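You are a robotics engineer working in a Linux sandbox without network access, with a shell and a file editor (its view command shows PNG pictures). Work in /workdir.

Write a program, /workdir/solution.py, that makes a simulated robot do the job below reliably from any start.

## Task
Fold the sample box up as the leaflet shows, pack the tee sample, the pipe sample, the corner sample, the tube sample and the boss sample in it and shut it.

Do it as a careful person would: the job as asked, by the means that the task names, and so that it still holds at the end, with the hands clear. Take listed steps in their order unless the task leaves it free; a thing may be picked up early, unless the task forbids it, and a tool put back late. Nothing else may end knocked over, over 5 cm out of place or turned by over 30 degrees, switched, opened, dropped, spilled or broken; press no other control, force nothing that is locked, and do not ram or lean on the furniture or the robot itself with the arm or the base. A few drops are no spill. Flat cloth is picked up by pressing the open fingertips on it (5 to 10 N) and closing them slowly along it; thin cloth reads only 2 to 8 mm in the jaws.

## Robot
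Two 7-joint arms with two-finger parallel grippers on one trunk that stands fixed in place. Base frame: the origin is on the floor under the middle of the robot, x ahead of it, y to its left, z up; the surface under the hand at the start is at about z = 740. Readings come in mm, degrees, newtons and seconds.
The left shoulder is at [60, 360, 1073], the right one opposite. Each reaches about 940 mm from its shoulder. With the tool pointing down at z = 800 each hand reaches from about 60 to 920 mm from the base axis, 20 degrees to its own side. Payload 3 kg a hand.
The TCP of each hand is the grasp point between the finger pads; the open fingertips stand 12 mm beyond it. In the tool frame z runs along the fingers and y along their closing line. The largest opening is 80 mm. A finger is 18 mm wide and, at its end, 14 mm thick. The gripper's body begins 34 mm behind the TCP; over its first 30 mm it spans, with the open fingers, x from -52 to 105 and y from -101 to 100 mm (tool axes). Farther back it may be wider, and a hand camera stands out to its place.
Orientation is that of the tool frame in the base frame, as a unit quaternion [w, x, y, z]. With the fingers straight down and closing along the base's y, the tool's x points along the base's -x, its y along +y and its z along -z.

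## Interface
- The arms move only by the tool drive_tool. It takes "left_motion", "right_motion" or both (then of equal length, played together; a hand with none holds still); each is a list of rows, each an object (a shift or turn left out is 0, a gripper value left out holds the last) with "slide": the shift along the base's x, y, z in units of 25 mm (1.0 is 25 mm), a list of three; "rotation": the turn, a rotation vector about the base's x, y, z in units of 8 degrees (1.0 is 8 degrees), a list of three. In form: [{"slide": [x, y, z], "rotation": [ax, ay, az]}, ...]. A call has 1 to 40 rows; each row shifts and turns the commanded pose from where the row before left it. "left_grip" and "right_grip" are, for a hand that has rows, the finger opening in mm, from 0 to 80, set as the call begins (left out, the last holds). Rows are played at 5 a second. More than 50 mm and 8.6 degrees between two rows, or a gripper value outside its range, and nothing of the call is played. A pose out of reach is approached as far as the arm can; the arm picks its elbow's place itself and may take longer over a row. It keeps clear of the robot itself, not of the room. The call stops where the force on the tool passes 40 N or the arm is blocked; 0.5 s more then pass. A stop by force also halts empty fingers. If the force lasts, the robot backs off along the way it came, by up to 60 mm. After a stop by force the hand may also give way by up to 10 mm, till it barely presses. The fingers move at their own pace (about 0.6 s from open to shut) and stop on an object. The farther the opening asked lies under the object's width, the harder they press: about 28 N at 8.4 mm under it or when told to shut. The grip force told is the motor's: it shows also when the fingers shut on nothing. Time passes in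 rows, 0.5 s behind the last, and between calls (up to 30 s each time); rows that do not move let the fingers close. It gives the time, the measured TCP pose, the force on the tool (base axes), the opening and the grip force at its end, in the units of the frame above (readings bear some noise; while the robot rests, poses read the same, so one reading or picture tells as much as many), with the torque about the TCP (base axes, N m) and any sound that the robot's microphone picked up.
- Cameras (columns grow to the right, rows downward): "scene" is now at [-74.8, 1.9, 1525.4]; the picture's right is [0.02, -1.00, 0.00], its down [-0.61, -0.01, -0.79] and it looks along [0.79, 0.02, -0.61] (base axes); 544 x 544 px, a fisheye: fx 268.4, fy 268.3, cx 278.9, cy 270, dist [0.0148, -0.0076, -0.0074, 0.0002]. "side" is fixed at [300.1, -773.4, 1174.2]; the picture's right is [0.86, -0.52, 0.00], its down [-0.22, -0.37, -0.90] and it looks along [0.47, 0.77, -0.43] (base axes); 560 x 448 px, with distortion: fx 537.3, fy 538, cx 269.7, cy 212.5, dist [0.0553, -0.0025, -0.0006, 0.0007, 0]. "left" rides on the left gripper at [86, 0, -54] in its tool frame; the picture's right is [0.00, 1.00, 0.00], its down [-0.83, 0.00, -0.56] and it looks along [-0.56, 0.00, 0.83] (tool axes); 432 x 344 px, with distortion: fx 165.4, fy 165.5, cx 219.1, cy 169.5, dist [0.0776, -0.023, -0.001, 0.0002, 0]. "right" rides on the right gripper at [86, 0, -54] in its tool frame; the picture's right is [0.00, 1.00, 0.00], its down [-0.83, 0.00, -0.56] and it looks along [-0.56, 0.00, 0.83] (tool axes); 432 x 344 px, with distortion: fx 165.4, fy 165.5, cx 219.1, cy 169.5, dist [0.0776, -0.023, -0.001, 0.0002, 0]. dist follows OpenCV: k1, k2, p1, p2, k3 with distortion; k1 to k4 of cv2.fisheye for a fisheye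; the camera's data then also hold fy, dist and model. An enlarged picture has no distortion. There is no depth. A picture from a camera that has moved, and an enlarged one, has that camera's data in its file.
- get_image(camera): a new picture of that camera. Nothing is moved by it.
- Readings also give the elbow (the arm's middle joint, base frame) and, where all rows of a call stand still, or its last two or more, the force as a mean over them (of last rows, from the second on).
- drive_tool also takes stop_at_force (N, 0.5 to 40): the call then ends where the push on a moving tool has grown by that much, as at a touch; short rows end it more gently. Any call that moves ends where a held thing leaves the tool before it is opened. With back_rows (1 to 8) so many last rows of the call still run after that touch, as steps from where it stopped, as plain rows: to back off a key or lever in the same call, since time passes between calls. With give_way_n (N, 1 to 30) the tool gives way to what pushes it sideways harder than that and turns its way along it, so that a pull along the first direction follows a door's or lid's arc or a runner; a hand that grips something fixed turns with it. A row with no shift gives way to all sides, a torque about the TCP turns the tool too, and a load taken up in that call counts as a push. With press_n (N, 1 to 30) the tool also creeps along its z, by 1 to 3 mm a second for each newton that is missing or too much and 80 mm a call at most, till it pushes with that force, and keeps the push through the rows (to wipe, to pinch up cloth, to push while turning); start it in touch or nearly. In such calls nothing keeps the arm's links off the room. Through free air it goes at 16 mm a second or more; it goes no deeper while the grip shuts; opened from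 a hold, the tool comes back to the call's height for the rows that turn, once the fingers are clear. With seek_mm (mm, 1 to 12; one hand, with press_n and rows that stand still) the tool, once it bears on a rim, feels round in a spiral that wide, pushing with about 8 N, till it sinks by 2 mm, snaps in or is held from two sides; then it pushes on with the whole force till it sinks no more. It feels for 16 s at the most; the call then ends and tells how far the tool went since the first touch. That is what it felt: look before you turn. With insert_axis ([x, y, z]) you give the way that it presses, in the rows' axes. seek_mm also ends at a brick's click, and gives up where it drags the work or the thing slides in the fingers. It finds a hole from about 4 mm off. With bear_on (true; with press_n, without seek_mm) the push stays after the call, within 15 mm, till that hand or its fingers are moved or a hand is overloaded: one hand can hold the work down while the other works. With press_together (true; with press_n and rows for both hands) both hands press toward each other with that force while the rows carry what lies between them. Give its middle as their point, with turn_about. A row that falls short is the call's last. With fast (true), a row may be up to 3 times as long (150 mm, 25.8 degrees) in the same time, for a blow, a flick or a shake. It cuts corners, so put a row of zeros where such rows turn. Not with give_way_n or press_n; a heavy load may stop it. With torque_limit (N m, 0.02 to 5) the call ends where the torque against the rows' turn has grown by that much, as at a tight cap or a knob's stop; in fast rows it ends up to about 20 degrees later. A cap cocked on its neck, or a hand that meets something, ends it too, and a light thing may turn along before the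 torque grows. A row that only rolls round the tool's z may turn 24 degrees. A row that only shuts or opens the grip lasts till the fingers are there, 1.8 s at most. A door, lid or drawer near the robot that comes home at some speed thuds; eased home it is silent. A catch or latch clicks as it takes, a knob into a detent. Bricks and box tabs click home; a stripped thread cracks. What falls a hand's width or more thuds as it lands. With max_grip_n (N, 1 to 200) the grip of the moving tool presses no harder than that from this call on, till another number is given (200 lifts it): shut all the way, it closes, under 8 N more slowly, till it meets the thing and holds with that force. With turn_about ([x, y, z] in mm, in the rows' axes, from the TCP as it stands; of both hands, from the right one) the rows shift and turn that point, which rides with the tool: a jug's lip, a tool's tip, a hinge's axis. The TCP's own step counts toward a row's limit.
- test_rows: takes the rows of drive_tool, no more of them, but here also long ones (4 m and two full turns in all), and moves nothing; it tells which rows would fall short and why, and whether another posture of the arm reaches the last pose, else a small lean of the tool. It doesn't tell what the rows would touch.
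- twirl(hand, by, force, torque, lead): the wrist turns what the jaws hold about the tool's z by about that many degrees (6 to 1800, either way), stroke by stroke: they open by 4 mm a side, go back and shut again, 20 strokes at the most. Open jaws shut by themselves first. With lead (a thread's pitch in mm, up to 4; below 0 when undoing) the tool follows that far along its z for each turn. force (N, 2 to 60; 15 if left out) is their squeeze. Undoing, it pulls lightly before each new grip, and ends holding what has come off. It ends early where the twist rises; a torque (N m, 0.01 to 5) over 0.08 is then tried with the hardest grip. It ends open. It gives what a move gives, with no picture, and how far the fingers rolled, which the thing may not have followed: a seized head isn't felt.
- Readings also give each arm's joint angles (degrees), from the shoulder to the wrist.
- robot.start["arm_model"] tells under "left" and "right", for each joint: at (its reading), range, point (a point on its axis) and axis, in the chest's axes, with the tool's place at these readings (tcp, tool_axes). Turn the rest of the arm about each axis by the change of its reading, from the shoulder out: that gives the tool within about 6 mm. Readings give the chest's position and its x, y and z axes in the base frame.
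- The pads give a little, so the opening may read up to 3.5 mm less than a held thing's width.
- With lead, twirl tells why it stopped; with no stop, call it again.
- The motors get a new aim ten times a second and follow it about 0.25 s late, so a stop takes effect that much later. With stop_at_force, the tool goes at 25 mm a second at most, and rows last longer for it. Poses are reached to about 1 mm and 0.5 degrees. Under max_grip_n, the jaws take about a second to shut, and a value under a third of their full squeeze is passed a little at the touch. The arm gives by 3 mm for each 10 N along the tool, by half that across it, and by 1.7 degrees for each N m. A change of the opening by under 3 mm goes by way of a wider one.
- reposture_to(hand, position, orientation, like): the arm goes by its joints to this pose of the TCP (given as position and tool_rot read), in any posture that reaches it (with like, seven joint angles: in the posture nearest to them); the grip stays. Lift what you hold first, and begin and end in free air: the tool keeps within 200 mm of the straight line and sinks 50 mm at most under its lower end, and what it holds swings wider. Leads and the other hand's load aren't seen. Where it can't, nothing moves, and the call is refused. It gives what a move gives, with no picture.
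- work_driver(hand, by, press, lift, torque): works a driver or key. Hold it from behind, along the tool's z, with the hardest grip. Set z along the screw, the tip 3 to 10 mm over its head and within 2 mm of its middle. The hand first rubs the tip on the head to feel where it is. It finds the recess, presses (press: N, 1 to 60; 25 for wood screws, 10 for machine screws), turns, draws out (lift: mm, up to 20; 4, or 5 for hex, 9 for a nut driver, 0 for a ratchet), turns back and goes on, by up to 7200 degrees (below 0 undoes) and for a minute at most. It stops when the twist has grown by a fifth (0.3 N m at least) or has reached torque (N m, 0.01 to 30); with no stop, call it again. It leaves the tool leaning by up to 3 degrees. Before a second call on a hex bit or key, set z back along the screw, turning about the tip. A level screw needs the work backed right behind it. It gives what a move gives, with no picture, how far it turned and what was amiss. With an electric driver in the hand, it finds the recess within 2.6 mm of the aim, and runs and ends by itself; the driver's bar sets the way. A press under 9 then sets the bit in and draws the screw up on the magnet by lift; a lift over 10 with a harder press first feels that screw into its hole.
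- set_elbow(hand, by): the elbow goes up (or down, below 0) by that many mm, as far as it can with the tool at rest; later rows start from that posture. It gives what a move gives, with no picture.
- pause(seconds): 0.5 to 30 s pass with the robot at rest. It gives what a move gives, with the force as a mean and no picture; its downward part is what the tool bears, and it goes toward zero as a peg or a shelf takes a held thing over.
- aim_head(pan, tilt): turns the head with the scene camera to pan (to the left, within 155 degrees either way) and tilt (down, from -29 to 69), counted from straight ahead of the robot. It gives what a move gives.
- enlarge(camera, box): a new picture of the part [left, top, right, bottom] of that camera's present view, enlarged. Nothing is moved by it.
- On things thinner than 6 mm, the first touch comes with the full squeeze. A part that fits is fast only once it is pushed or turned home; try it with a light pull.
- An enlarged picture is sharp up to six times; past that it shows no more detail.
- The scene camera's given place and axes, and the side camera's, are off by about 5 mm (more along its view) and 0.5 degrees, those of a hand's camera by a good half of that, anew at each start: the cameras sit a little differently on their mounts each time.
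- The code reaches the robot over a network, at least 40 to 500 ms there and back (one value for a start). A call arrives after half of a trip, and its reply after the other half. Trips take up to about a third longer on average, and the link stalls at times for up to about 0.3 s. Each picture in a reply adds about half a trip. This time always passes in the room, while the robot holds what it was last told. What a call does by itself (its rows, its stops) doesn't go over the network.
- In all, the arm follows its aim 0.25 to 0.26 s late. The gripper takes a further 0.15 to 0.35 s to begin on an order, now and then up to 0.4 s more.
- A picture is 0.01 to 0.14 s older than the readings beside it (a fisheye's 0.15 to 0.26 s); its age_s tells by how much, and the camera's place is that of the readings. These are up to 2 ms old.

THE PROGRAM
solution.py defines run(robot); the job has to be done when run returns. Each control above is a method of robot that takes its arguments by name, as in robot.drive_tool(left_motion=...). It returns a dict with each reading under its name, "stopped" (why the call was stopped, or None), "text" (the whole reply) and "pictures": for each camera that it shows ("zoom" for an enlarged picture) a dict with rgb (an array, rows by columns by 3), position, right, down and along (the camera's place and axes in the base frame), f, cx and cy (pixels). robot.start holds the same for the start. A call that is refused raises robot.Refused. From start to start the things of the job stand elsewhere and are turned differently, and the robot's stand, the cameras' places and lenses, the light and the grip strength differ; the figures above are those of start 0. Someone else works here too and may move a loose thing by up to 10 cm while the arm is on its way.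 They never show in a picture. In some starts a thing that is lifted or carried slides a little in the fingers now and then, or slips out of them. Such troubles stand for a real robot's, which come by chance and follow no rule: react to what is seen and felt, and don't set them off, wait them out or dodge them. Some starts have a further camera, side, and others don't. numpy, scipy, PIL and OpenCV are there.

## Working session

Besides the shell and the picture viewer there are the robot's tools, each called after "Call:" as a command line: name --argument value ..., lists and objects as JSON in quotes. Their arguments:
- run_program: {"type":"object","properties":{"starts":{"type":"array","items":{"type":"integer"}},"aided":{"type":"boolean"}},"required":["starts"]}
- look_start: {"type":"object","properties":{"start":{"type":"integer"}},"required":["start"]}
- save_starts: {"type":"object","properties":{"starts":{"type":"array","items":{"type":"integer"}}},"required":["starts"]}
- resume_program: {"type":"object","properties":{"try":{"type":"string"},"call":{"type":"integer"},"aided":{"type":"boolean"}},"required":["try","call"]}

Start 0 reads:
t: 0.0
left_position: [549.0, 305.4, 1049.1]
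left_tool_rot: [0.0, 0.0, 1.0, 0.0]
left_force: [1.0, 0.6, 0.2]
left_wrist_torque: [0.01, 0.03, 0.03]
left_gripper_width: 79.8
left_finger_force: 0.1
left_joint angles: [2.7, -8.1, 3.5, 131.2, 0.6, 56.8, 5.9]
left_elbow: [97.9, 353.9, 1396.7]
right_position: [641.1, -177.2, 1044.8]
right_tool_rot: [0.0, 0.0, 1.0, 0.0]
right_force: [0.1, -0.2, 0.6]
right_wrist_torque: [0.02, 0.0, 0.0]
right_gripper_width: 80.0
right_finger_force: 0.0
right_joint angles: [12.6, 11.8, 5.2, 107.2, -1.2, 61.0, 18.3]
right_elbow: [200.5, -323.7, 1366.7]
chest position: [0.0, 0.0, 1072.9]
chest axes: [[1.0, 0.0, 0.0], [0.0, 1.0, 0.0], [0.0, 0.0, 1.0]]
head pan, tilt: [1.2, 37.8]
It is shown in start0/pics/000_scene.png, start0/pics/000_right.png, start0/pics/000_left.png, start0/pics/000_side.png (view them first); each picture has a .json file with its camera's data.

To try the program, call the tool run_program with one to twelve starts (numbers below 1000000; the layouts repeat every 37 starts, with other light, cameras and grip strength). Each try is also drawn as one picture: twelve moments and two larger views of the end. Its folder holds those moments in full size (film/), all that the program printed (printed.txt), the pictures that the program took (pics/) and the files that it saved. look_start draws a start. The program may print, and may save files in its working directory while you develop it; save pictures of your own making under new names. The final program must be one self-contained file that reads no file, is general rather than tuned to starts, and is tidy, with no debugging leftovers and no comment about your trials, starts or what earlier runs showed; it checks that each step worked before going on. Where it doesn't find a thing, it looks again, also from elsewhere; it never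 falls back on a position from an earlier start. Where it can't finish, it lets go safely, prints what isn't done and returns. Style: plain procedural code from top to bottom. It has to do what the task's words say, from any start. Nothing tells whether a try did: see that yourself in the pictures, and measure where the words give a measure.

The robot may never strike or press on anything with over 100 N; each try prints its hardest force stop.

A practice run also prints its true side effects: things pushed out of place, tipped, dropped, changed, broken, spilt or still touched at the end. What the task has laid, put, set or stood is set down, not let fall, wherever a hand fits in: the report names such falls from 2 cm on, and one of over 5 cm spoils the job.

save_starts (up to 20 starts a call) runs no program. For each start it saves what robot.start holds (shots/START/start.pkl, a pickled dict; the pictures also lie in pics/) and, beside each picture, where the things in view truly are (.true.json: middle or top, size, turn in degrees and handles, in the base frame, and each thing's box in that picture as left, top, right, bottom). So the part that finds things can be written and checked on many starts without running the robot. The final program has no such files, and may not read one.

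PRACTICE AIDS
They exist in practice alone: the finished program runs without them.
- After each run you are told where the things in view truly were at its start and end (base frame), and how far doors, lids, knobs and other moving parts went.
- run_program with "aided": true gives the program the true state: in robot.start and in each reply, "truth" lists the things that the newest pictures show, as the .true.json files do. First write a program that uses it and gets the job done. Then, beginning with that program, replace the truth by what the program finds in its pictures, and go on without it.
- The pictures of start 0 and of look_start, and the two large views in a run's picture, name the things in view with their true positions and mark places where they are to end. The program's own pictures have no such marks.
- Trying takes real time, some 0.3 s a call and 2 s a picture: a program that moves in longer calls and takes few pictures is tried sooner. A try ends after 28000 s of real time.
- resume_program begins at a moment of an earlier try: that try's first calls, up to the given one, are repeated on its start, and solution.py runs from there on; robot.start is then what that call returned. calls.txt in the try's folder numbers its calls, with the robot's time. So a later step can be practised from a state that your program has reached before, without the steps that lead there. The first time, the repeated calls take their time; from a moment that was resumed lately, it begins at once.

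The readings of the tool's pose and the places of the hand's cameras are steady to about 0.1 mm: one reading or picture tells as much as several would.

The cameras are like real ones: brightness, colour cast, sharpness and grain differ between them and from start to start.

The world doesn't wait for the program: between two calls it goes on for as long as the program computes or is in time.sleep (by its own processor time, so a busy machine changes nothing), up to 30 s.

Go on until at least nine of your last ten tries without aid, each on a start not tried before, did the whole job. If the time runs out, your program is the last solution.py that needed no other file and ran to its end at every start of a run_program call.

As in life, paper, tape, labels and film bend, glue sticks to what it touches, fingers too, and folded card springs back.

```bash
cd /workdir; ls -laR . | head -50; for f in start0/pics/*.json; do echo $f; cat $f; echo; done; nproc; free -g; python3 -V
```

```text
.:
total 16
drwxr-xr-x  4 agent agent 4096 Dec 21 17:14 .
drwxr-xr-x 22 root  root  4096 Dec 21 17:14 ..
drwxr-xr-x  2 agent agent 4096 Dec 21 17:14 pics
drwxr-xr-x  3 agent agent 4096 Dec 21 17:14 start0

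./pics:
total 8
drwxr-xr-x 2 agent agent 4096 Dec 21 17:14 .
drwxr-xr-x 4 agent agent 4096 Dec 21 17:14 ..

./start0:
total 12
drwxr-xr-x 3 agent agent 4096 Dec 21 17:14 .
drwxr-xr-x 4 agent agent 4096 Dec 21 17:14 ..
drwxr-xr-x 2 agent agent 4096 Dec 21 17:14 pics

./start0/pics:
total 1136
drwxr-xr-x 2 agent agent   4096 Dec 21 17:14 .
drwxr-xr-x 3 agent agent   4096 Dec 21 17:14 ..
-rw-r--r-- 1 agent agent    269 Jan  1  1970 000_left.json
-rw-r--r-- 1 agent agent 194513 Jan  1  1970 000_left.png
-rw-r--r-- 1 agent agent    269 Jan  1  1970 000_right.json
-rw-r--r-- 1 agent agent 186769 Jan  1  1970 000_right.png
-rw-r--r-- 1 agent agent    271 Jan  1  1970 000_scene.json
-rw-r--r-- 1 agent agent 413817 Jan  1  1970 000_scene.png
-rw-r--r-- 1 agent agent    276 Jan  1  1970 000_side.json
-rw-r--r-- 1 agent agent 333257 Jan  1  1970 000_side.png
start0/pics/000_left.json
{"position": [463.4, 305.1, 1103.8], "right": [0.0004, 1.0, 0.001], "down": [0.8256, -0.0008, 0.5641], "along": [0.5641, 0.0006, -0.8256], "f": 165.4, "cx": 219.1, "cy": 169.5, "fy": 165.5, "dist": [0.0776, -0.023, -0.001, 0.0002, 0], "model": "radial", "age_s": 0.032}
start0/pics/000_right.json
{"position": [555.6, -177.0, 1098.6], "right": [0.0003, 1.0, 0.0013], "down": [0.8257, -0.0011, 0.564], "along": [0.564, 0.0009, -0.8257], "f": 165.4, "cx": 219.1, "cy": 169.5, "fy": 165.5, "dist": [0.0776, -0.023, -0.001, 0.0002, 0], "model": "radial", "age_s": 0.048}
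start0/pics/000_scene.json
{"position": [-74.8, 1.9, 1525.4], "right": [0.0214, -0.9998, 0.0], "down": [-0.6124, -0.0131, -0.7904], "along": [0.7903, 0.0169, -0.6125], "f": 268.4, "cx": 278.9, "cy": 270.0, "fy": 268.3, "dist": [0.0148, -0.0076, -0.0074, 0.0002], "model": "fisheye", "age_s": 0.239}
start0/pics/000_side.json
{"position": [300.1, -773.4, 1174.2], "right": [0.8552, -0.5183, 0.0], "down": [-0.2222, -0.3667, -0.9034], "along": [0.4682, 0.7726, -0.4288], "f": 537.3, "cx": 269.7, "cy": 212.5, "fy": 538.0, "dist": [0.0553, -0.0025, -0.0006, 0.0007, 0], "model": "radial", "age_s": 0.105}
2
               total        used        free      shared  buff/cache   available
Mem:               3           0           3           0           0           3
Swap:              0           0           0
Python 3.13.15
```

View /workdir/start0/pics/000_scene.png

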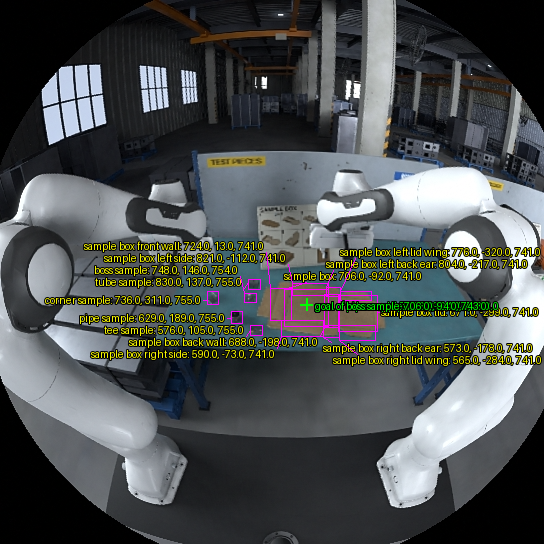

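View /workdir/start0/pics/000_right.png

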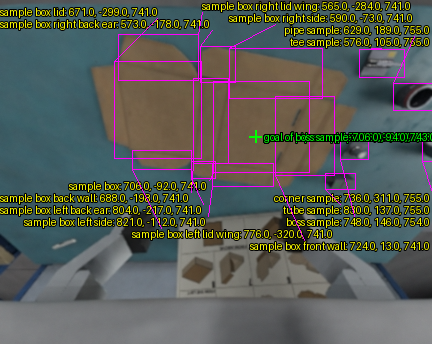

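View /workdir/start0/pics/000_left.png

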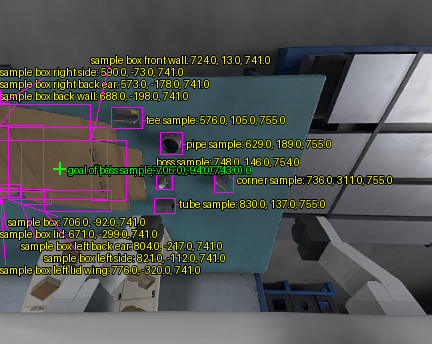

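View /workdir/start0/pics/000_side.png

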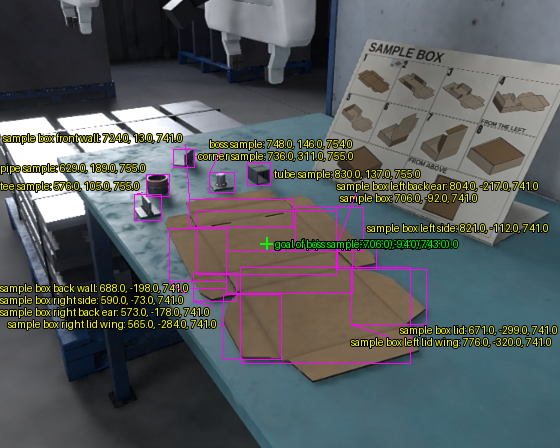

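Call:
save_starts --starts '[0,1,2,3,4,5,6,7,8,9,10,11,12,13,14,15,16,17,18,19]'

```text
shots/0: start.pkl, pics/000_scene.true.json, pics/000_right.true.json, pics/000_left.true.json, pics/000_side.true.json
shots/1: start.pkl, pics/000_scene.true.json, pics/000_right.true.json, pics/000_left.true.json, pics/000_side.true.json
shots/2: start.pkl, pics/000_scene.true.json, pics/000_right.true.json, pics/000_left.true.json, pics/000_side.true.json
shots/3: start.pkl, pics/000_scene.true.json, pics/000_right.true.json, pics/000_left.true.json, pics/000_side.true.json
shots/4: start.pkl, pics/000_scene.true.json, pics/000_right.true.json, pics/000_left.true.json, pics/000_side.true.json
shots/5: start.pkl, pics/000_scene.true.json, pics/000_right.true.json, pics/000_left.true.json, pics/000_side.true.json
shots/6: start.pkl, pics/000_scene.true.json, pics/000_right.true.json, pics/000_left.true.json, pics/000_side.true.json
shots/7: start.pkl, pics/000_scene.true.json, pics/000_right.true.json, pics/000_left.true.json, pics/000_side.true.json
shots/8: start.pkl, pics/000_scene.true.json, pics/000_right.true.json, pics/000_left.true.json, pics/000_side.true.json
shots/9: start.pkl, pics/000_scene.true.json, pics/000_right.true.json, pics/000_left.true.json, pics/000_side.true.json
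shots/10: start.pkl, pics/000_scene.true.json, pics/000_right.true.json, pics/000_left.true.json, pics/000_side.true.json
shots/11: start.pkl, pics/000_scene.true.json, pics/000_right.true.json, pics/000_left.true.json, pics/000_side.true.json
shots/12: start.pkl, pics/000_scene.true.json, pics/000_right.true.json, pics/000_left.true.json, pics/000_side.true.json
shots/13: start.pkl, pics/000_scene.true.json, pics/000_right.true.json, pics/000_left.true.json, pics/000_side.true.json
shots/14: start.pkl, pics/000_scene.true.json, pics/000_right.true.json, pics/000_left.true.json, pics/000_side.true.json
shots/15: start.pkl, pics/000_scene.true.json, pics/000_right.true.json, pics/000_left.true.json, pics/000_side.true.json
shots/16: start.pkl, pics/000_scene.true.json, pics/000_right.true.json, pics/000_left.true.json, pics/000_side.true.json
shots/17: start.pkl, pics/000_scene.true.json, pics/000_right.true.json, pics/000_left.true.json, pics/000_side.true.json
shots/18: start.pkl, pics/000_scene.true.json, pics/000_right.true.json, pics/000_left.true.json, pics/000_side.true.json
shots/19: start.pkl, pics/000_scene.true.json, pics/000_right.true.json, pics/000_left.true.json, pics/000_side.true.json
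```

```bash
cd /workdir; ls -R shots | head -40; cat shots/0/pics/*scene.true.json; pip list 2>/dev/null
```

```text
shots:
0
1
10
11
12
13
14
15
16
17
18
19
2
3
4
5
6
7
8
9

shots/0:
pics
start.pkl

shots/0/pics:
000_left.json
000_left.png
000_left.true.json
000_right.json
000_right.png
000_right.true.json
000_scene.json
000_scene.png
000_scene.true.json
000_side.json
000_side.png
000_side.true.json

{"time_s": 0.0, "things": [{"name": "sample box", "centre": [706.0, -92.0, 741.0], "size": [183.0, 163.0, 3.0], "yaw": 170.0, "tilt": 0, "foot_top_z": [740.0, 743.0], "box": [284, 289, 328, 326]}, {"name": "tee sample", "centre": [576.0, 105.0, 755.0], "size": [44.0, 38.0, 30.0], "yaw": -93.0, "tilt": 0, "foot_top_z": [740.0, 770.0], "box": [250, 325, 262, 335]}, {"name": "sample box inside", "top": [706.0, -94.0, 743.0], "size": [156.0, 126.0], "yaw": 170.0}, {"name": "pipe sample", "centre": [629.0, 189.0, 755.0], "size": [42.0, 42.0, 30.0], "yaw": -41.0, "tilt": 0, "foot_top_z": [740.0, 770.0], "box": [231, 311, 242, 323]}, {"name": "corner sample", "centre": [736.0, 311.0, 755.0], "size": [44.0, 32.0, 30.0], "yaw": -138.0, "tilt": 0, "foot_top_z": [740.0, 770.0], "box": [207, 291, 218, 304]}, {"name": "tube sample", "centre": [830.0, 137.0, 755.0], "size": [46.0, 30.0, 30.0], "yaw": 88.0, "tilt": 0, "foot_top_z": [740.0, 770.0], "box": [248, 279, 260, 289]}, {"name": "boss sample", "centre": [748.0, 146.0, 754.0], "size": [40.0, 40.0, 28.0], "yaw": 169.0, "tilt": 0, "foot_top_z": [740.0, 768.0], "box": [244, 293, 256, 302]}, {"name": "sample box back wall", "centre": [688.0, -198.0, 741.0], "moves": "turns", "axis": [-0.99, 0.17, 0.0], "pivot": [692.0, -173.0, 741.0], "now": -0.0, "shut_open": [90.0, 0.0], "box": [324, 294, 339, 327]}, {"name": "sample box right back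 ear", "centre": [573.0, -178.0, 741.0], "handles": [[573.0, -201.0, 741.0]], "moves": "turns", "axis": [-0.99, 0.17, 0.0], "pivot": [577.0, -150.0, 741.0], "now": 0.0, "shut_open": [90.0, 0.0], "box": [323, 325, 339, 337]}, {"name": "sample box right side", "centre": [590.0, -73.0, 741.0], "moves": "turns", "axis": [0.17, 0.99, 0.0], "pivot": [616.0, -77.0, 741.0], "now": 0.0, "shut_open": [90.0, 0.0], "box": [281, 320, 323, 336]}, {"name": "sample box lid", "centre": [671.0, -299.0, 741.0], "moves": "turns", "axis": [-0.99, 0.17, 0.0], "pivot": [684.0, -223.0, 741.0], "now": 0.0, "shut_open": [90.0, 0.0], "box": [338, 295, 377, 331]}, {"name": "sample box right lid wing", "centre": [565.0, -284.0, 741.0], "handles": [[548.0, -293.0, 741.0]], "moves": "turns", "axis": [0.17, 0.99, 0.0], "pivot": [585.0, -284.0, 741.0], "now": 0.0, "shut_open": [90.0, 0.0], "box": [339, 325, 375, 340]}, {"name": "sample box left back ear", "centre": [804.0, -217.0, 741.0], "handles": [[790.0, -237.0, 741.0]], "moves": "turns", "axis": [-0.99, 0.17, 0.0], "pivot": [809.0, -189.0, 741.0], "now": 0.0, "shut_open": [90.0, 0.0], "box": [326, 287, 340, 296]}, {"name": "sample box left side", "centre": [821.0, -112.0, 741.0], "moves": "turns", "axis": [-0.17, -0.99, 0.0], "pivot": [796.0, -108.0, 741.0], "now": 0.0, "shut_open": [90.0, 0.0], "box": [292, 283, 328, 295]}, {"name": "sample box left lid wing", "centre": [776.0, -320.0, 741.0], "handles": [[789.0, -334.0, 741.0]], "moves": "turns", "axis": [-0.17, -0.99, 0.0], "pivot": [757.0, -313.0, 741.0], "now": 0.0, "shut_open": [90.0, 0.0], "box": [340, 291, 371, 300]}, {"name": "sample box front wall", "centre": [724.0, 13.0, 741.0], "moves": "turns", "axis": [0.99, -0.17, 0.0], "pivot": [719.0, -12.0, 741.0], "now": -0.0, "shut_open": [90.0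, 0.0], "box": [270, 288, 291, 320]}]}
```

```bash
cd /workdir; cat > t1.py <<'E'
import json,glob,pickle,numpy as np
for s in range(20):
    T={}
    for f in sorted(glob.glob(f'shots/{s}/pics/*.true.json')):
        for t in json.load(open(f))['things']:
            T[t['name']]=t
    if s==0:
        for k,v in T.items(): print(v)
    print(s, len(T), [(k.replace(' sample','').replace('sample ',''),[int(c) for c in v.get('centre',v.get('top'))],v.get('size'),v.get('yaw')) for k,v in T.items() if 'yaw' in v])
d=pickle.load(open('shots/0/start.pkl','rb'))
for k,v in d.items():
    if k=='pictures':
        for c,p in v.items(): print(c,{a:(b if a!='rgb' else b.shape) for a,b in p.items()})
    else: print(k,v)
E
python3 t1.py; python3 -c "import cv2,scipy,numpy,PIL;print(cv2.__version__,scipy.__version__,numpy.__version__)"; python3 -c "import matplotlib"; python3 -c "import mujoco"; which gcc g++
```

```text
{'name': 'sample box', 'centre': [706.0, -92.0, 741.0], 'size': [183.0, 163.0, 3.0], 'yaw': 170.0, 'tilt': 0, 'foot_top_z': [740.0, 743.0], 'box': [197, 210, 336, 274]}
{'name': 'tee sample', 'centre': [576.0, 105.0, 755.0], 'size': [44.0, 38.0, 30.0], 'yaw': -93.0, 'tilt': 0, 'foot_top_z': [740.0, 770.0], 'box': [134, 194, 161, 220]}
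{'name': 'sample box inside', 'top': [706.0, -94.0, 743.0], 'size': [156.0, 126.0], 'yaw': 170.0}
{'name': 'pipe sample', 'centre': [629.0, 189.0, 755.0], 'size': [42.0, 42.0, 30.0], 'yaw': -41.0, 'tilt': 0, 'foot_top_z': [740.0, 770.0], 'box': [146, 174, 169, 196]}
{'name': 'corner sample', 'centre': [736.0, 311.0, 755.0], 'size': [44.0, 32.0, 30.0], 'yaw': -138.0, 'tilt': 0, 'foot_top_z': [740.0, 770.0], 'box': [173, 149, 194, 167]}
{'name': 'tube sample', 'centre': [830.0, 137.0, 755.0], 'size': [46.0, 30.0, 30.0], 'yaw': 88.0, 'tilt': 0, 'foot_top_z': [740.0, 770.0], 'box': [247, 162, 270, 185]}
{'name': 'boss sample', 'centre': [748.0, 146.0, 754.0], 'size': [40.0, 40.0, 28.0], 'yaw': 169.0, 'tilt': 0, 'foot_top_z': [740.0, 768.0], 'box': [209, 172, 234, 192]}
{'name': 'sample box back wall', 'centre': [688.0, -198.0, 741.0], 'moves': 'turns', 'axis': [-0.99, 0.17, 0.0], 'pivot': [692.0, -173.0, 741.0], 'now': -0.0, 'shut_open': [90.0, 0.0], 'box': [226, 251, 352, 293]}
{'name': 'sample box right back ear', 'centre': [573.0, -178.0, 741.0], 'handles': [[573.0, -201.0, 741.0]], 'moves': 'turns', 'axis': [-0.99, 0.17, 0.0], 'pivot': [577.0, -150.0, 741.0], 'now': 0.0, 'shut_open': [90.0, 0.0], 'box': [193, 273, 236, 301]}
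{'name': 'sample box right side', 'centre': [590.0, -73.0, 741.0], 'moves': 'turns', 'axis': [0.17, 0.99, 0.0], 'pivot': [616.0, -77.0, 741.0], 'now': 0.0, 'shut_open': [90.0, 0.0], 'box': [169, 228, 226, 281]}
{'name': 'sample box lid', 'centre': [671.0, -299.0, 741.0], 'moves': 'turns', 'axis': [-0.99, 0.17, 0.0], 'pivot': [684.0, -223.0, 741.0], 'now': 0.0, 'shut_open': [90.0, 0.0], 'box': [240, 267, 410, 363]}
{'name': 'sample box right lid wing', 'centre': [565.0, -284.0, 741.0], 'handles': [[548.0, -293.0, 741.0]], 'moves': 'turns', 'axis': [0.17, 0.99, 0.0], 'pivot': [585.0, -284.0, 741.0], 'now': 0.0, 'shut_open': [90.0, 0.0], 'box': [223, 294, 281, 359]}
{'name': 'sample box left back ear', 'centre': [804.0, -217.0, 741.0], 'handles': [[790.0, -237.0, 741.0]], 'moves': 'turns', 'axis': [-0.99, 0.17, 0.0], 'pivot': [809.0, -189.0, 741.0], 'now': 0.0, 'shut_open': [90.0, 0.0], 'box': [337, 244, 376, 269]}
{'name': 'sample box left side', 'centre': [821.0, -112.0, 741.0], 'moves': 'turns', 'axis': [-0.17, -0.99, 0.0], 'pivot': [796.0, -108.0, 741.0], 'now': 0.0, 'shut_open': [90.0, 0.0], 'box': [295, 207, 363, 251]}
{'name': 'sample box left lid wing', 'centre': [776.0, -320.0, 741.0], 'handles': [[789.0, -334.0, 741.0]], 'moves': 'turns', 'axis': [-0.17, -0.99, 0.0], 'pivot': [757.0, -313.0, 741.0], 'now': 0.0, 'shut_open': [90.0, 0.0], 'box': [351, 269, 426, 324]}
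{'name': 'sample box front wall', 'centre': [724.0, 13.0, 741.0], 'moves': 'turns', 'axis': [0.99, -0.17, 0.0], 'pivot': [719.0, -12.0, 741.0], 'now': -0.0, 'shut_open': [90.0, 0.0], 'box': [189, 199, 293, 227]}
0 16 [('box', [706, -92, 741], [183.0, 163.0, 3.0], 170.0), ('tee', [576, 105, 755], [44.0, 38.0, 30.0], -93.0), ('box inside', [706, -94, 743], [156.0, 126.0], 170.0), ('pipe', [629, 189, 755], [42.0, 42.0, 30.0], -41.0), ('corner', [736, 311, 755], [44.0, 32.0, 30.0], -138.0), ('tube', [830, 137, 755], [46.0, 30.0, 30.0], 88.0), ('boss', [748, 146, 754], [40.0, 40.0, 28.0], 169.0)]
1 16 [('box', [530, -255, 741], [183.0, 163.0, 3.0], -150.0), ('tee', [543, 31, 755], [44.0, 38.0, 30.0], 95.0), ('box inside', [530, -257, 743], [156.0, 126.0], -150.0), ('pipe', [542, 239, 755], [42.0, 42.0, 30.0], -90.0), ('corner', [421, 83, 755], [44.0, 32.0, 30.0], 9.0), ('tube', [744, -72, 755], [46.0, 30.0, 30.0], -19.0), ('boss', [622, 95, 754], [40.0, 40.0, 28.0], 119.0)]
2 16 [('box', [638, -89, 741], [183.0, 163.0, 3.0], -173.0), ('tee', [695, 250, 755], [44.0, 38.0, 30.0], 92.0), ('box inside', [638, -91, 743], [156.0, 126.0], -173.0), ('pipe', [737, 113, 755], [42.0, 42.0, 30.0], -80.0), ('corner', [636, 353, 755], [44.0, 32.0, 30.0], -105.0), ('tube', [458, 249, 755], [46.0, 30.0, 30.0], 82.0), ('boss', [534, 204, 754], [40.0, 40.0, 28.0], 155.0)]
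3 16 [('box', [625, -304, 741], [183.0, 163.0, 3.0], -179.0), ('tee', [511, 68, 755], [44.0, 38.0, 30.0], -11.0), ('box inside', [625, -306, 743], [156.0, 126.0], -179.0), ('pipe', [721, 168, 755], [42.0, 42.0, 30.0], -43.0), ('corner', [592, 18, 755], [44.0, 32.0, 30.0], -5.0), ('tube', [435, 1, 755], [46.0, 30.0, 30.0], -98.0), ('boss', [642, 137, 754], [40.0, 40.0, 28.0], -4.0)]
4 16 [('box', [579, -86, 741], [183.0, 163.0, 3.0], -168.0), ('tee', [595, 140, 755], [44.0, 38.0, 30.0], -89.0), ('box inside', [580, -87, 743], [156.0, 126.0], -168.0), ('pipe', [737, 60, 755], [42.0, 42.0, 30.0], 162.0), ('corner', [826, 79, 755], [44.0, 32.0, 30.0], 135.0), ('tube', [678, 182, 755], [46.0, 30.0, 30.0], -99.0), ('boss', [563, 221, 754], [40.0, 40.0, 28.0], 105.0)]
5 16 [('box', [588, -163, 741], [183.0, 163.0, 3.0], 149.0), ('tee', [467, 293, 755], [44.0, 38.0, 30.0], 113.0), ('box inside', [588, -164, 743], [156.0, 126.0], 149.0), ('pipe', [635, 157, 755], [42.0, 42.0, 30.0], -98.0), ('corner', [689, 85, 755], [44.0, 32.0, 30.0], -143.0), ('tube', [441, 49, 755], [46.0, 30.0, 30.0], -23.0), ('boss', [493, 128, 754], [40.0, 40.0, 28.0], -62.0)]
6 16 [('box', [601, -142, 741], [183.0, 163.0, 3.0], -25.0), ('tee', [468, 93, 755], [44.0, 38.0, 30.0], 7.0), ('box inside', [602, -141, 743], [156.0, 126.0], -25.0), ('pipe', [606, 371, 755], [42.0, 42.0, 30.0], -121.0), ('corner', [540, 196, 755], [44.0, 32.0, 30.0], 118.0), ('tube', [458, 171, 755], [46.0, 30.0, 30.0], -4.0), ('boss', [605, 212, 754], [40.0, 40.0, 28.0], -172.0)]
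7 16 [('box', [716, -190, 741], [183.0, 163.0, 3.0], 160.0), ('tee', [683, 40, 755], [44.0, 38.0, 30.0], -8.0), ('box inside', [715, -192, 743], [156.0, 126.0], 160.0), ('pipe', [817, 3, 755], [42.0, 42.0, 30.0], -165.0), ('corner', [828, 136, 755], [44.0, 32.0, 30.0], 167.0), ('tube', [630, 150, 755], [46.0, 30.0, 30.0], 68.0), ('boss', [741, 129, 754], [40.0, 40.0, 28.0], 73.0)]
8 16 [('box', [617, -108, 741], [183.0, 163.0, 3.0], -152.0), ('tee', [569, 293, 755], [44.0, 38.0, 30.0], 105.0), ('box inside', [617, -110, 743], [156.0, 126.0], -152.0), ('pipe', [870, 105, 755], [42.0, 42.0, 30.0], 86.0), ('corner', [801, 279, 755], [44.0, 32.0, 30.0], 107.0), ('tube', [731, 193, 755], [46.0, 30.0, 30.0], 90.0), ('boss', [598, 130, 754], [40.0, 40.0, 28.0], -25.0)]
9 16 [('box', [546, -191, 741], [183.0, 163.0, 3.0], -162.0), ('tee', [755, 213, 755], [44.0, 38.0, 30.0], -74.0), ('box inside', [546, -193, 743], [156.0, 126.0], -162.0), ('pipe', [716, 54, 755], [42.0, 42.0, 30.0], -126.0), ('corner', [483, 185, 755], [44.0, 32.0, 30.0], -148.0), ('tube', [535, 87, 755], [46.0, 30.0, 30.0], 119.0), ('boss', [554, 163, 754], [40.0, 40.0, 28.0], -125.0)]
10 16 [('box', [580, -180, 741], [183.0, 163.0, 3.0], -178.0), ('tee', [473, 99, 755], [44.0, 38.0, 30.0], 21.0), ('box inside', [580, -182, 743], [156.0, 126.0], -178.0), ('pipe', [426, 270, 755], [42.0, 42.0, 30.0], 73.0), ('corner', [703, 52, 755], [44.0, 32.0, 30.0], 73.0), ('tube', [616, 116, 755], [46.0, 30.0, 30.0], -82.0), ('boss', [539, 154, 754], [40.0, 40.0, 28.0], 12.0)]
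11 16 [('box', [663, -128, 741], [183.0, 163.0, 3.0], -169.0), ('tee', [593, 220, 755], [44.0, 38.0, 30.0], 122.0), ('box inside', [663, -129, 743], [156.0, 126.0], -169.0), ('pipe', [604, 100, 755], [42.0, 42.0, 30.0], 138.0), ('corner', [726, 157, 755], [44.0, 32.0, 30.0], -55.0), ('tube', [789, 94, 755], [46.0, 30.0, 30.0], 98.0), ('boss', [590, 329, 754], [40.0, 40.0, 28.0], 9.0)]
12 16 [('box', [548, -118, 741], [183.0, 163.0, 3.0], -177.0), ('tee', [617, 182, 755], [44.0, 38.0, 30.0], -72.0), ('box inside', [548, -119, 743], [156.0, 126.0], -177.0), ('pipe', [503, 157, 755], [42.0, 42.0, 30.0], 164.0), ('corner', [608, 102, 755], [44.0, 32.0, 30.0], 145.0), ('tube', [712, 199, 755], [46.0, 30.0, 30.0], 164.0), ('boss', [488, 276, 754], [40.0, 40.0, 28.0], -97.0)]
13 16 [('box', [682, -104, 741], [183.0, 163.0, 3.0], 173.0), ('tee', [880, 72, 755], [44.0, 38.0, 30.0], -157.0), ('box inside', [682, -105, 743], [156.0, 126.0], 173.0), ('pipe', [562, 97, 755], [42.0, 42.0, 30.0], -139.0), ('corner', [676, 116, 755], [44.0, 32.0, 30.0], -156.0), ('tube', [753, 271, 755], [46.0, 30.0, 30.0], 127.0), ('boss', [873, 242, 754], [40.0, 40.0, 28.0], 118.0)]
14 16 [('box', [587, -118, 741], [183.0, 163.0, 3.0], -162.0), ('tee', [718, 178, 755], [44.0, 38.0, 30.0], -36.0), ('box inside', [588, -120, 743], [156.0, 126.0], -162.0), ('pipe', [811, 135, 755], [42.0, 42.0, 30.0], 124.0), ('corner', [529, 205, 755], [44.0, 32.0, 30.0], 63.0), ('tube', [751, 275, 755], [46.0, 30.0, 30.0], -120.0), ('boss', [593, 268, 754], [40.0, 40.0, 28.0], 174.0)]
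15 16 [('box', [663, -192, 741], [183.0, 163.0, 3.0], 141.0), ('tee', [595, 211, 755], [44.0, 38.0, 30.0], -94.0), ('box inside', [661, -193, 743], [156.0, 126.0], 141.0), ('pipe', [513, 77, 755], [42.0, 42.0, 30.0], -84.0), ('corner', [669, 79, 755], [44.0, 32.0, 30.0], -74.0), ('tube', [685, 195, 755], [46.0, 30.0, 30.0], -173.0), ('boss', [826, 100, 754], [40.0, 40.0, 28.0], 95.0)]
16 16 [('box', [683, -81, 741], [183.0, 163.0, 3.0], 179.0), ('tee', [677, 309, 755], [44.0, 38.0, 30.0], 104.0), ('box inside', [683, -83, 743], [156.0, 126.0], 179.0), ('pipe', [850, 211, 755], [42.0, 42.0, 30.0], -125.0), ('corner', [562, 132, 755], [44.0, 32.0, 30.0], -42.0), ('tube', [729, 175, 755], [46.0, 30.0, 30.0], -31.0), ('boss', [792, 286, 754], [40.0, 40.0, 28.0], 61.0)]
17 16 [('box', [707, -117, 741], [183.0, 163.0, 3.0], 172.0), ('tee', [773, 227, 755], [44.0, 38.0, 30.0], 0.0), ('box inside', [707, -118, 743], [156.0, 126.0], 172.0), ('pipe', [550, 197, 755], [42.0, 42.0, 30.0], 164.0), ('corner', [566, 82, 755], [44.0, 32.0, 30.0], 87.0), ('tube', [635, 238, 755], [46.0, 30.0, 30.0], 126.0), ('boss', [895, 109, 754], [40.0, 40.0, 28.0], -42.0)]
18 16 [('box', [605, -190, 741], [183.0, 163.0, 3.0], -176.0), ('tee', [737, 184, 755], [44.0, 38.0, 30.0], -167.0), ('box inside', [605, -191, 743], [156.0, 126.0], -176.0), ('pipe', [447, 175, 755], [42.0, 42.0, 30.0], 78.0), ('corner', [764, 31, 755], [44.0, 32.0, 30.0], 83.0), ('tube', [559, 180, 755], [46.0, 30.0, 30.0], 51.0), ('boss', [663, 248, 754], [40.0, 40.0, 28.0], -128.0)]
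19 16 [('box', [682, -243, 741], [183.0, 163.0, 3.0], -174.0), ('tee', [603, -13, 755], [44.0, 38.0, 30.0], 98.0), ('box inside', [682, -245, 743], [156.0, 126.0], -174.0), ('pipe', [512, 22, 755], [42.0, 42.0, 30.0], -78.0), ('corner', [730, 76, 755], [44.0, 32.0, 30.0], -74.0), ('tube', [575, 93, 755], [46.0, 30.0, 30.0], 11.0), ('boss', [760, 2, 754], [40.0, 40.0, 28.0], -92.0)]
stopped None
text t: 0.0
left_position: [549.0, 305.4, 1049.1]
left_tool_rot: [0.0, 0.0, 1.0, 0.0]
left_force: [1.0, 0.6, 0.2]
left_wrist_torque: [0.01, 0.03, 0.03]
left_gripper_width: 79.8
left_finger_force: 0.1
left_joint angles: [2.7, -8.1, 3.5, 131.2, 0.6, 56.8, 5.9]
left_elbow: [97.9, 353.9, 1396.7]
right_position: [641.1, -177.2, 1044.8]
right_tool_rot: [0.0, 0.0, 1.0, 0.0]
right_force: [0.1, -0.2, 0.6]
right_wrist_torque: [0.02, 0.0, 0.0]
right_gripper_width: 80.0
right_finger_force: 0.0
right_joint angles: [12.6, 11.8, 5.2, 107.2, -1.2, 61.0, 18.3]
right_elbow: [200.5, -323.7, 1366.7]
chest position: [0.0, 0.0, 1072.9]
chest axes: [[1.0, 0.0, 0.0], [0.0, 1.0, 0.0], [0.0, 0.0, 1.0]]
head pan, tilt: [1.2, 37.8]
t 0.0
left_position [549.0, 305.4, 1049.1]
left_tool_rot [0.0, 0.0, 1.0, 0.0]
left_force [1.0, 0.6, 0.2]
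left_wrist_torque [0.01, 0.03, 0.03]
left_gripper_width 79.8
left_finger_force 0.1
left_joint angles [2.7, -8.1, 3.5, 131.2, 0.6, 56.8, 5.9]
left_elbow [97.9, 353.9, 1396.7]
right_position [641.1, -177.2, 1044.8]
right_tool_rot [0.0, 0.0, 1.0, 0.0]
right_force [0.1, -0.2, 0.6]
right_wrist_torque [0.02, 0.0, 0.0]
right_gripper_width 80.0
right_finger_force 0.0
right_joint angles [12.6, 11.8, 5.2, 107.2, -1.2, 61.0, 18.3]
right_elbow [200.5, -323.7, 1366.7]
chest position [0.0, 0.0, 1072.9]
chest axes [[1.0, 0.0, 0.0], [0.0, 1.0, 0.0], [0.0, 0.0, 1.0]]
head pan, tilt [1.2, 37.8]
scene {'position': array([ -74.8,    1.9, 1525.4]), 'right': array([ 0.0214, -0.9998,  0.    ]), 'down': array([-0.6124, -0.0131, -0.7904]), 'along': array([ 0.7903,  0.0169, -0.6125]), 'f': 268.4, 'cx': 278.9, 'cy': 270.0, 'fy': 268.3, 'dist': array([ 0.0148, -0.0076, -0.0074,  0.0002]), 'model': 'fisheye', 'age_s': 0.239, 'rgb': (544, 544, 3)}
right {'position': array([ 555.6, -177. , 1098.6]), 'right': array([3.0e-04, 1.0e+00, 1.3e-03]), 'down': array([ 0.8257, -0.0011,  0.564 ]), 'along': array([ 0.564 ,  0.0009, -0.8257]), 'f': 165.4, 'cx': 219.1, 'cy': 169.5, 'fy': 165.5, 'dist': array([ 0.0776, -0.023 , -0.001 ,  0.0002,  0.    ]), 'model': 'radial', 'age_s': 0.048, 'rgb': (344, 432, 3)}
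left {'position': array([ 463.4,  305.1, 1103.8]), 'right': array([4.e-04, 1.e+00, 1.e-03]), 'down': array([ 8.256e-01, -8.000e-04,  5.641e-01]), 'along': array([ 5.641e-01,  6.000e-04, -8.256e-01]), 'f': 165.4, 'cx': 219.1, 'cy': 169.5, 'fy': 165.5, 'dist': array([ 0.0776, -0.023 , -0.001 ,  0.0002,  0.    ]), 'model': 'radial', 'age_s': 0.032, 'rgb': (344, 432, 3)}
side {'position': array([ 300.1, -773.4, 1174.2]), 'right': array([ 0.8552, -0.5183,  0.    ]), 'down': array([-0.2222, -0.3667, -0.9034]), 'along': array([ 0.4682,  0.7726, -0.4288]), 'f': 537.3, 'cx': 269.7, 'cy': 212.5, 'fy': 538.0, 'dist': array([ 0.0553, -0.0025, -0.0006,  0.0007,  0.    ]), 'model': 'radial', 'age_s': 0.105, 'rgb': (448, 560, 3)}
arm_model {'left': {'at': [2.74, -8.05, 3.53, 131.22, 0.59, 56.81, 5.92], 'range': [[-164.0, 164.0], [-99.0, 99.0], [-164.0, 164.0], [6.0, 174.0], [-164.0, 164.0], [-33.0, 179.0], [-209.0, 119.0]], 'point': [[60.0, 360.0, 0.0], [60.0, 360.0, 0.0], [15.8, 362.1, 312.9], [97.0, 353.1, 324.4], [461.5, 314.5, 183.3], [461.5, 314.5, 183.3], [549.0, 305.5, 76.3]], 'axis': [[0.0, 0.0, -1.0], [0.0477, 0.9989, 0.0], [0.1399, -0.0067, -0.9901], [0.1086, 0.9941, 0.0086], [-0.8325, 0.0862, 0.5473], [0.103, 0.9947, 0.0], [0.0, 0.0, 1.0]], 'slides': [False, False, False, False, False, False, False], 'tcp': [549.0, 305.5, -23.7], 'tool_axes': [[-1.0, -0.0001, 0.0], [-0.0001, 1.0, 0.0], [0.0, 0.0, -1.0]]}, 'right': {'at': [12.58, 11.81, 5.21, 107.21, -1.22, 61.03, 18.27], 'range': [[-164.0, 164.0], [-99.0, 99.0], [-164.0, 164.0], [6.0, 174.0], [-164.0, 164.0], [-33.0, 179.0], [-209.0, 119.0]], 'point': [[60.0, -360.0, 0.0], [60.0, -360.0, 0.0], [123.1, -345.9, 309.3], [200.0, -321.1, 292.5], [557.5, -204.9, 178.7], [557.5, -204.9, 178.7], [641.1, -177.3, 71.8]], 'axis': [[0.0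, 0.0, 1.0], [-0.2178, 0.976, 0.0], [0.1997, 0.0446, 0.9789], [-0.3036, 0.9526, 0.0186], [0.8309, 0.2743, -0.4842], [-0.3135, 0.9496, 0.0], [0.0002, 0.0, -1.0]], 'slides': [False, False, False, False, False, False, False], 'tcp': [641.1, -177.3, -28.2], 'tool_axes': [[-1.0, 0.0, -0.0002], [0.0, 1.0, 0.0], [0.0002, 0.0, -1.0]]}}
4.12.0 1.16.1 2.3.5Traceback (most recent call last):
  File "<string>", line 1, in <module>
    import matplotlib
ModuleNotFoundError: No module named 'matplotlib'
which: no gcc in (/usr/local/sbin:/usr/local/bin:/usr/sbin:/usr/bin:/sbin:/bin)
which: no g++ in (/usr/local/sbin:/usr/local/bin:/usr/sbin:/usr/bin:/sbin:/bin)
```

```bash
cd /workdir; cat > t2.py <<'E'
from PIL import Image
for n,(a,b) in enumerate([(0,6),(6,12)]):
    W=Image.new('RGB',(3*544,2*544))
    for i,s in enumerate(range(a,b)):
        W.paste(Image.open(f'shots/{s}/pics/000_scene.png'),((i%3)*544,(i//3)*544))
    W.save(f'pics/sc{n}.png')
E
python3 t2.py
```

```text
(no output)
```

View /workdir/pics/sc0.png

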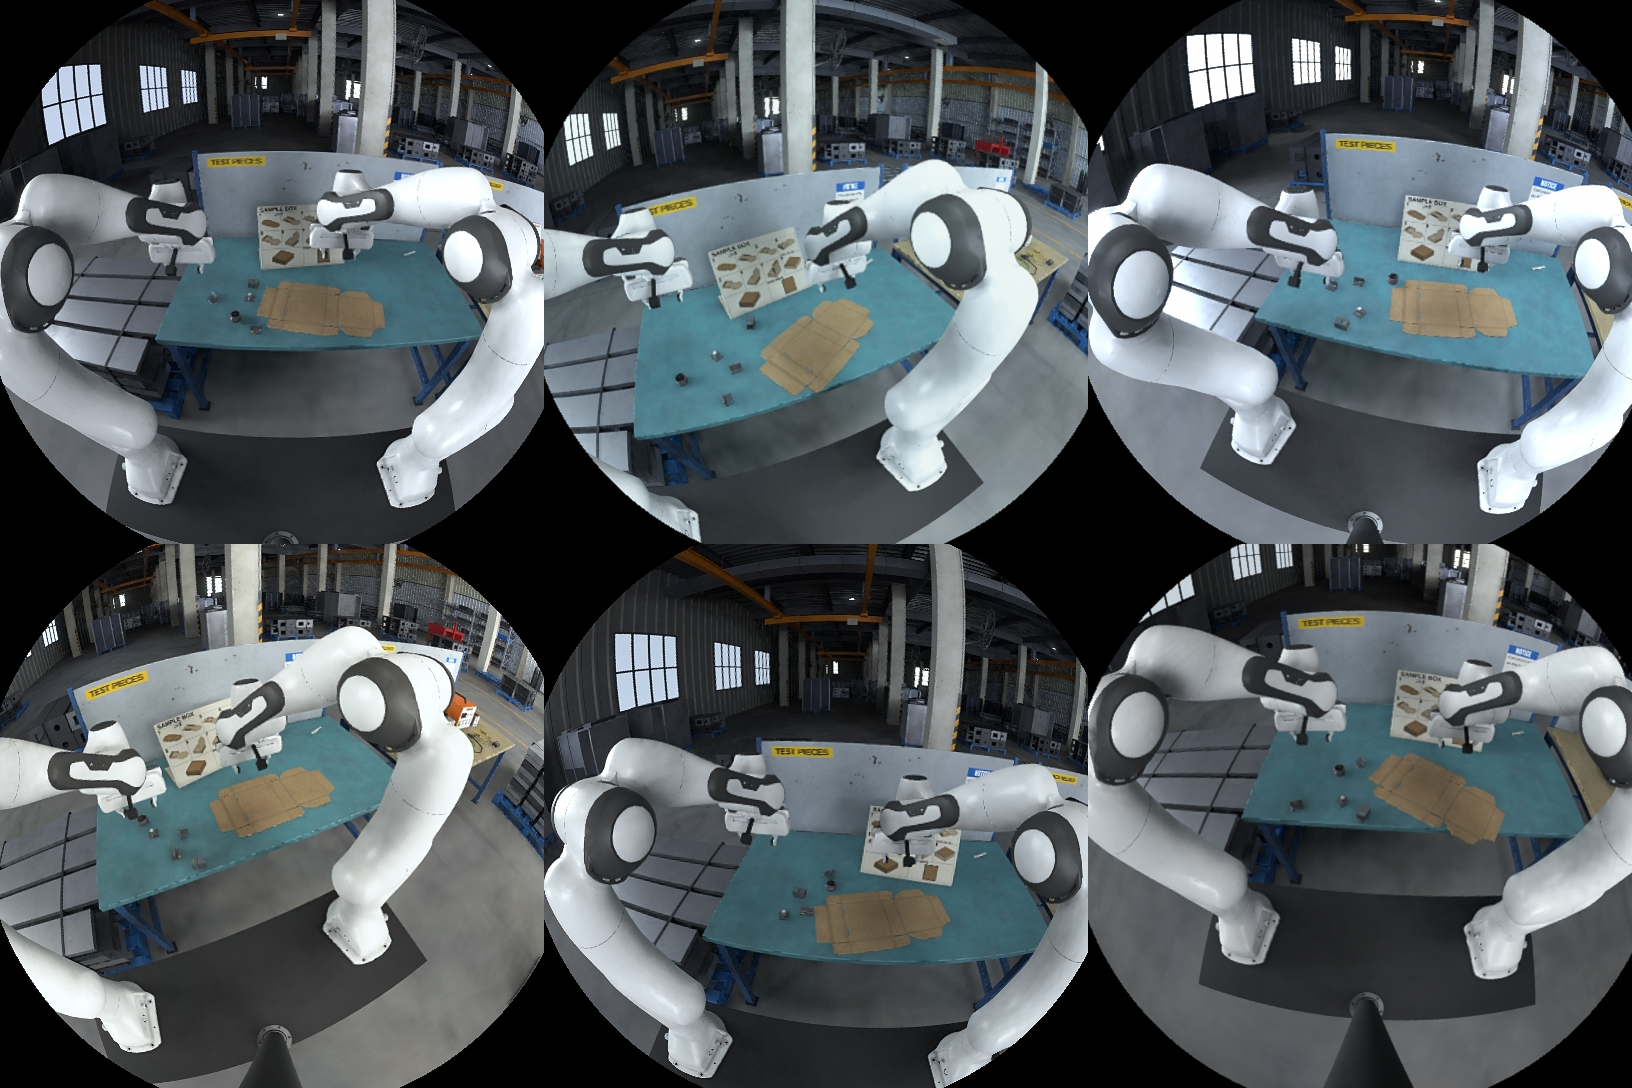

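Call:
save_starts --starts '[20,21,22,23,24,25,26,27,28,29,30,31,32,33,34,35,36]'

```text
shots/20: start.pkl, pics/000_scene.true.json, pics/000_right.true.json, pics/000_left.true.json, pics/000_side.true.json
shots/21: start.pkl, pics/000_scene.true.json, pics/000_right.true.json, pics/000_left.true.json, pics/000_side.true.json
shots/22: start.pkl, pics/000_scene.true.json, pics/000_right.true.json, pics/000_left.true.json, pics/000_side.true.json
shots/23: start.pkl, pics/000_scene.true.json, pics/000_right.true.json, pics/000_left.true.json, pics/000_side.true.json
shots/24: start.pkl, pics/000_scene.true.json, pics/000_right.true.json, pics/000_left.true.json, pics/000_side.true.json
shots/25: start.pkl, pics/000_scene.true.json, pics/000_right.true.json, pics/000_left.true.json, pics/000_side.true.json
shots/26: start.pkl, pics/000_scene.true.json, pics/000_right.true.json, pics/000_left.true.json, pics/000_side.true.json
shots/27: start.pkl, pics/000_scene.true.json, pics/000_right.true.json, pics/000_left.true.json, pics/000_side.true.json
shots/28: start.pkl, pics/000_scene.true.json, pics/000_right.true.json, pics/000_left.true.json, pics/000_side.true.json
shots/29: start.pkl, pics/000_scene.true.json, pics/000_right.true.json, pics/000_left.true.json, pics/000_side.true.json
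shots/30: start.pkl, pics/000_scene.true.json, pics/000_right.true.json, pics/000_left.true.json, pics/000_side.true.json
shots/31: start.pkl, pics/000_scene.true.json, pics/000_right.true.json, pics/000_left.true.json, pics/000_side.true.json
shots/32: start.pkl, pics/000_scene.true.json, pics/000_right.true.json, pics/000_left.true.json, pics/000_side.true.json
shots/33: start.pkl, pics/000_scene.true.json, pics/000_right.true.json, pics/000_left.true.json, pics/000_side.true.json
shots/34: start.pkl, pics/000_scene.true.json, pics/000_right.true.json, pics/000_left.true.json, pics/000_side.true.json
shots/35: start.pkl, pics/000_scene.true.json, pics/000_right.true.json, pics/000_left.true.json, pics/000_side.true.json
shots/36: start.pkl, pics/000_scene.true.json, pics/000_right.true.json, pics/000_left.true.json, pics/000_side.true.json
```

```bash
cd /workdir; cat > solution.py <<'E'
import numpy as np, pickle
from PIL import Image
def run(robot):
    def sv(r,n):
        p=r['pictures']; 
        for k,v in p.items():
            Image.fromarray(v['rgb']).save(f'{n}_{k}.png')
            print(n,k,{a:(b if a!='rgb' else b.shape) for a,b in v.items()})
    r=robot.enlarge(camera='side',box=[335,30,560,250]); sv(r,'leaf')
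    r=robot.enlarge(camera='side',box=[345,50,450,140]); sv(r,'leaf1')
    r=robot.enlarge(camera='side',box=[440,60,560,180]); sv(r,'leaf2')
    r=robot.enlarge(camera='side',box=[160,185,440,390]); sv(r,'blank')
    r=robot.enlarge(camera='right',box=[80,20,360,200]); sv(r,'blankr')
    r=robot.enlarge(camera='right',box=[170,205,340,305]); sv(r,'leafr')
    print(r['text'])
    print(dir(robot))
E
```

```text
(no output)
```

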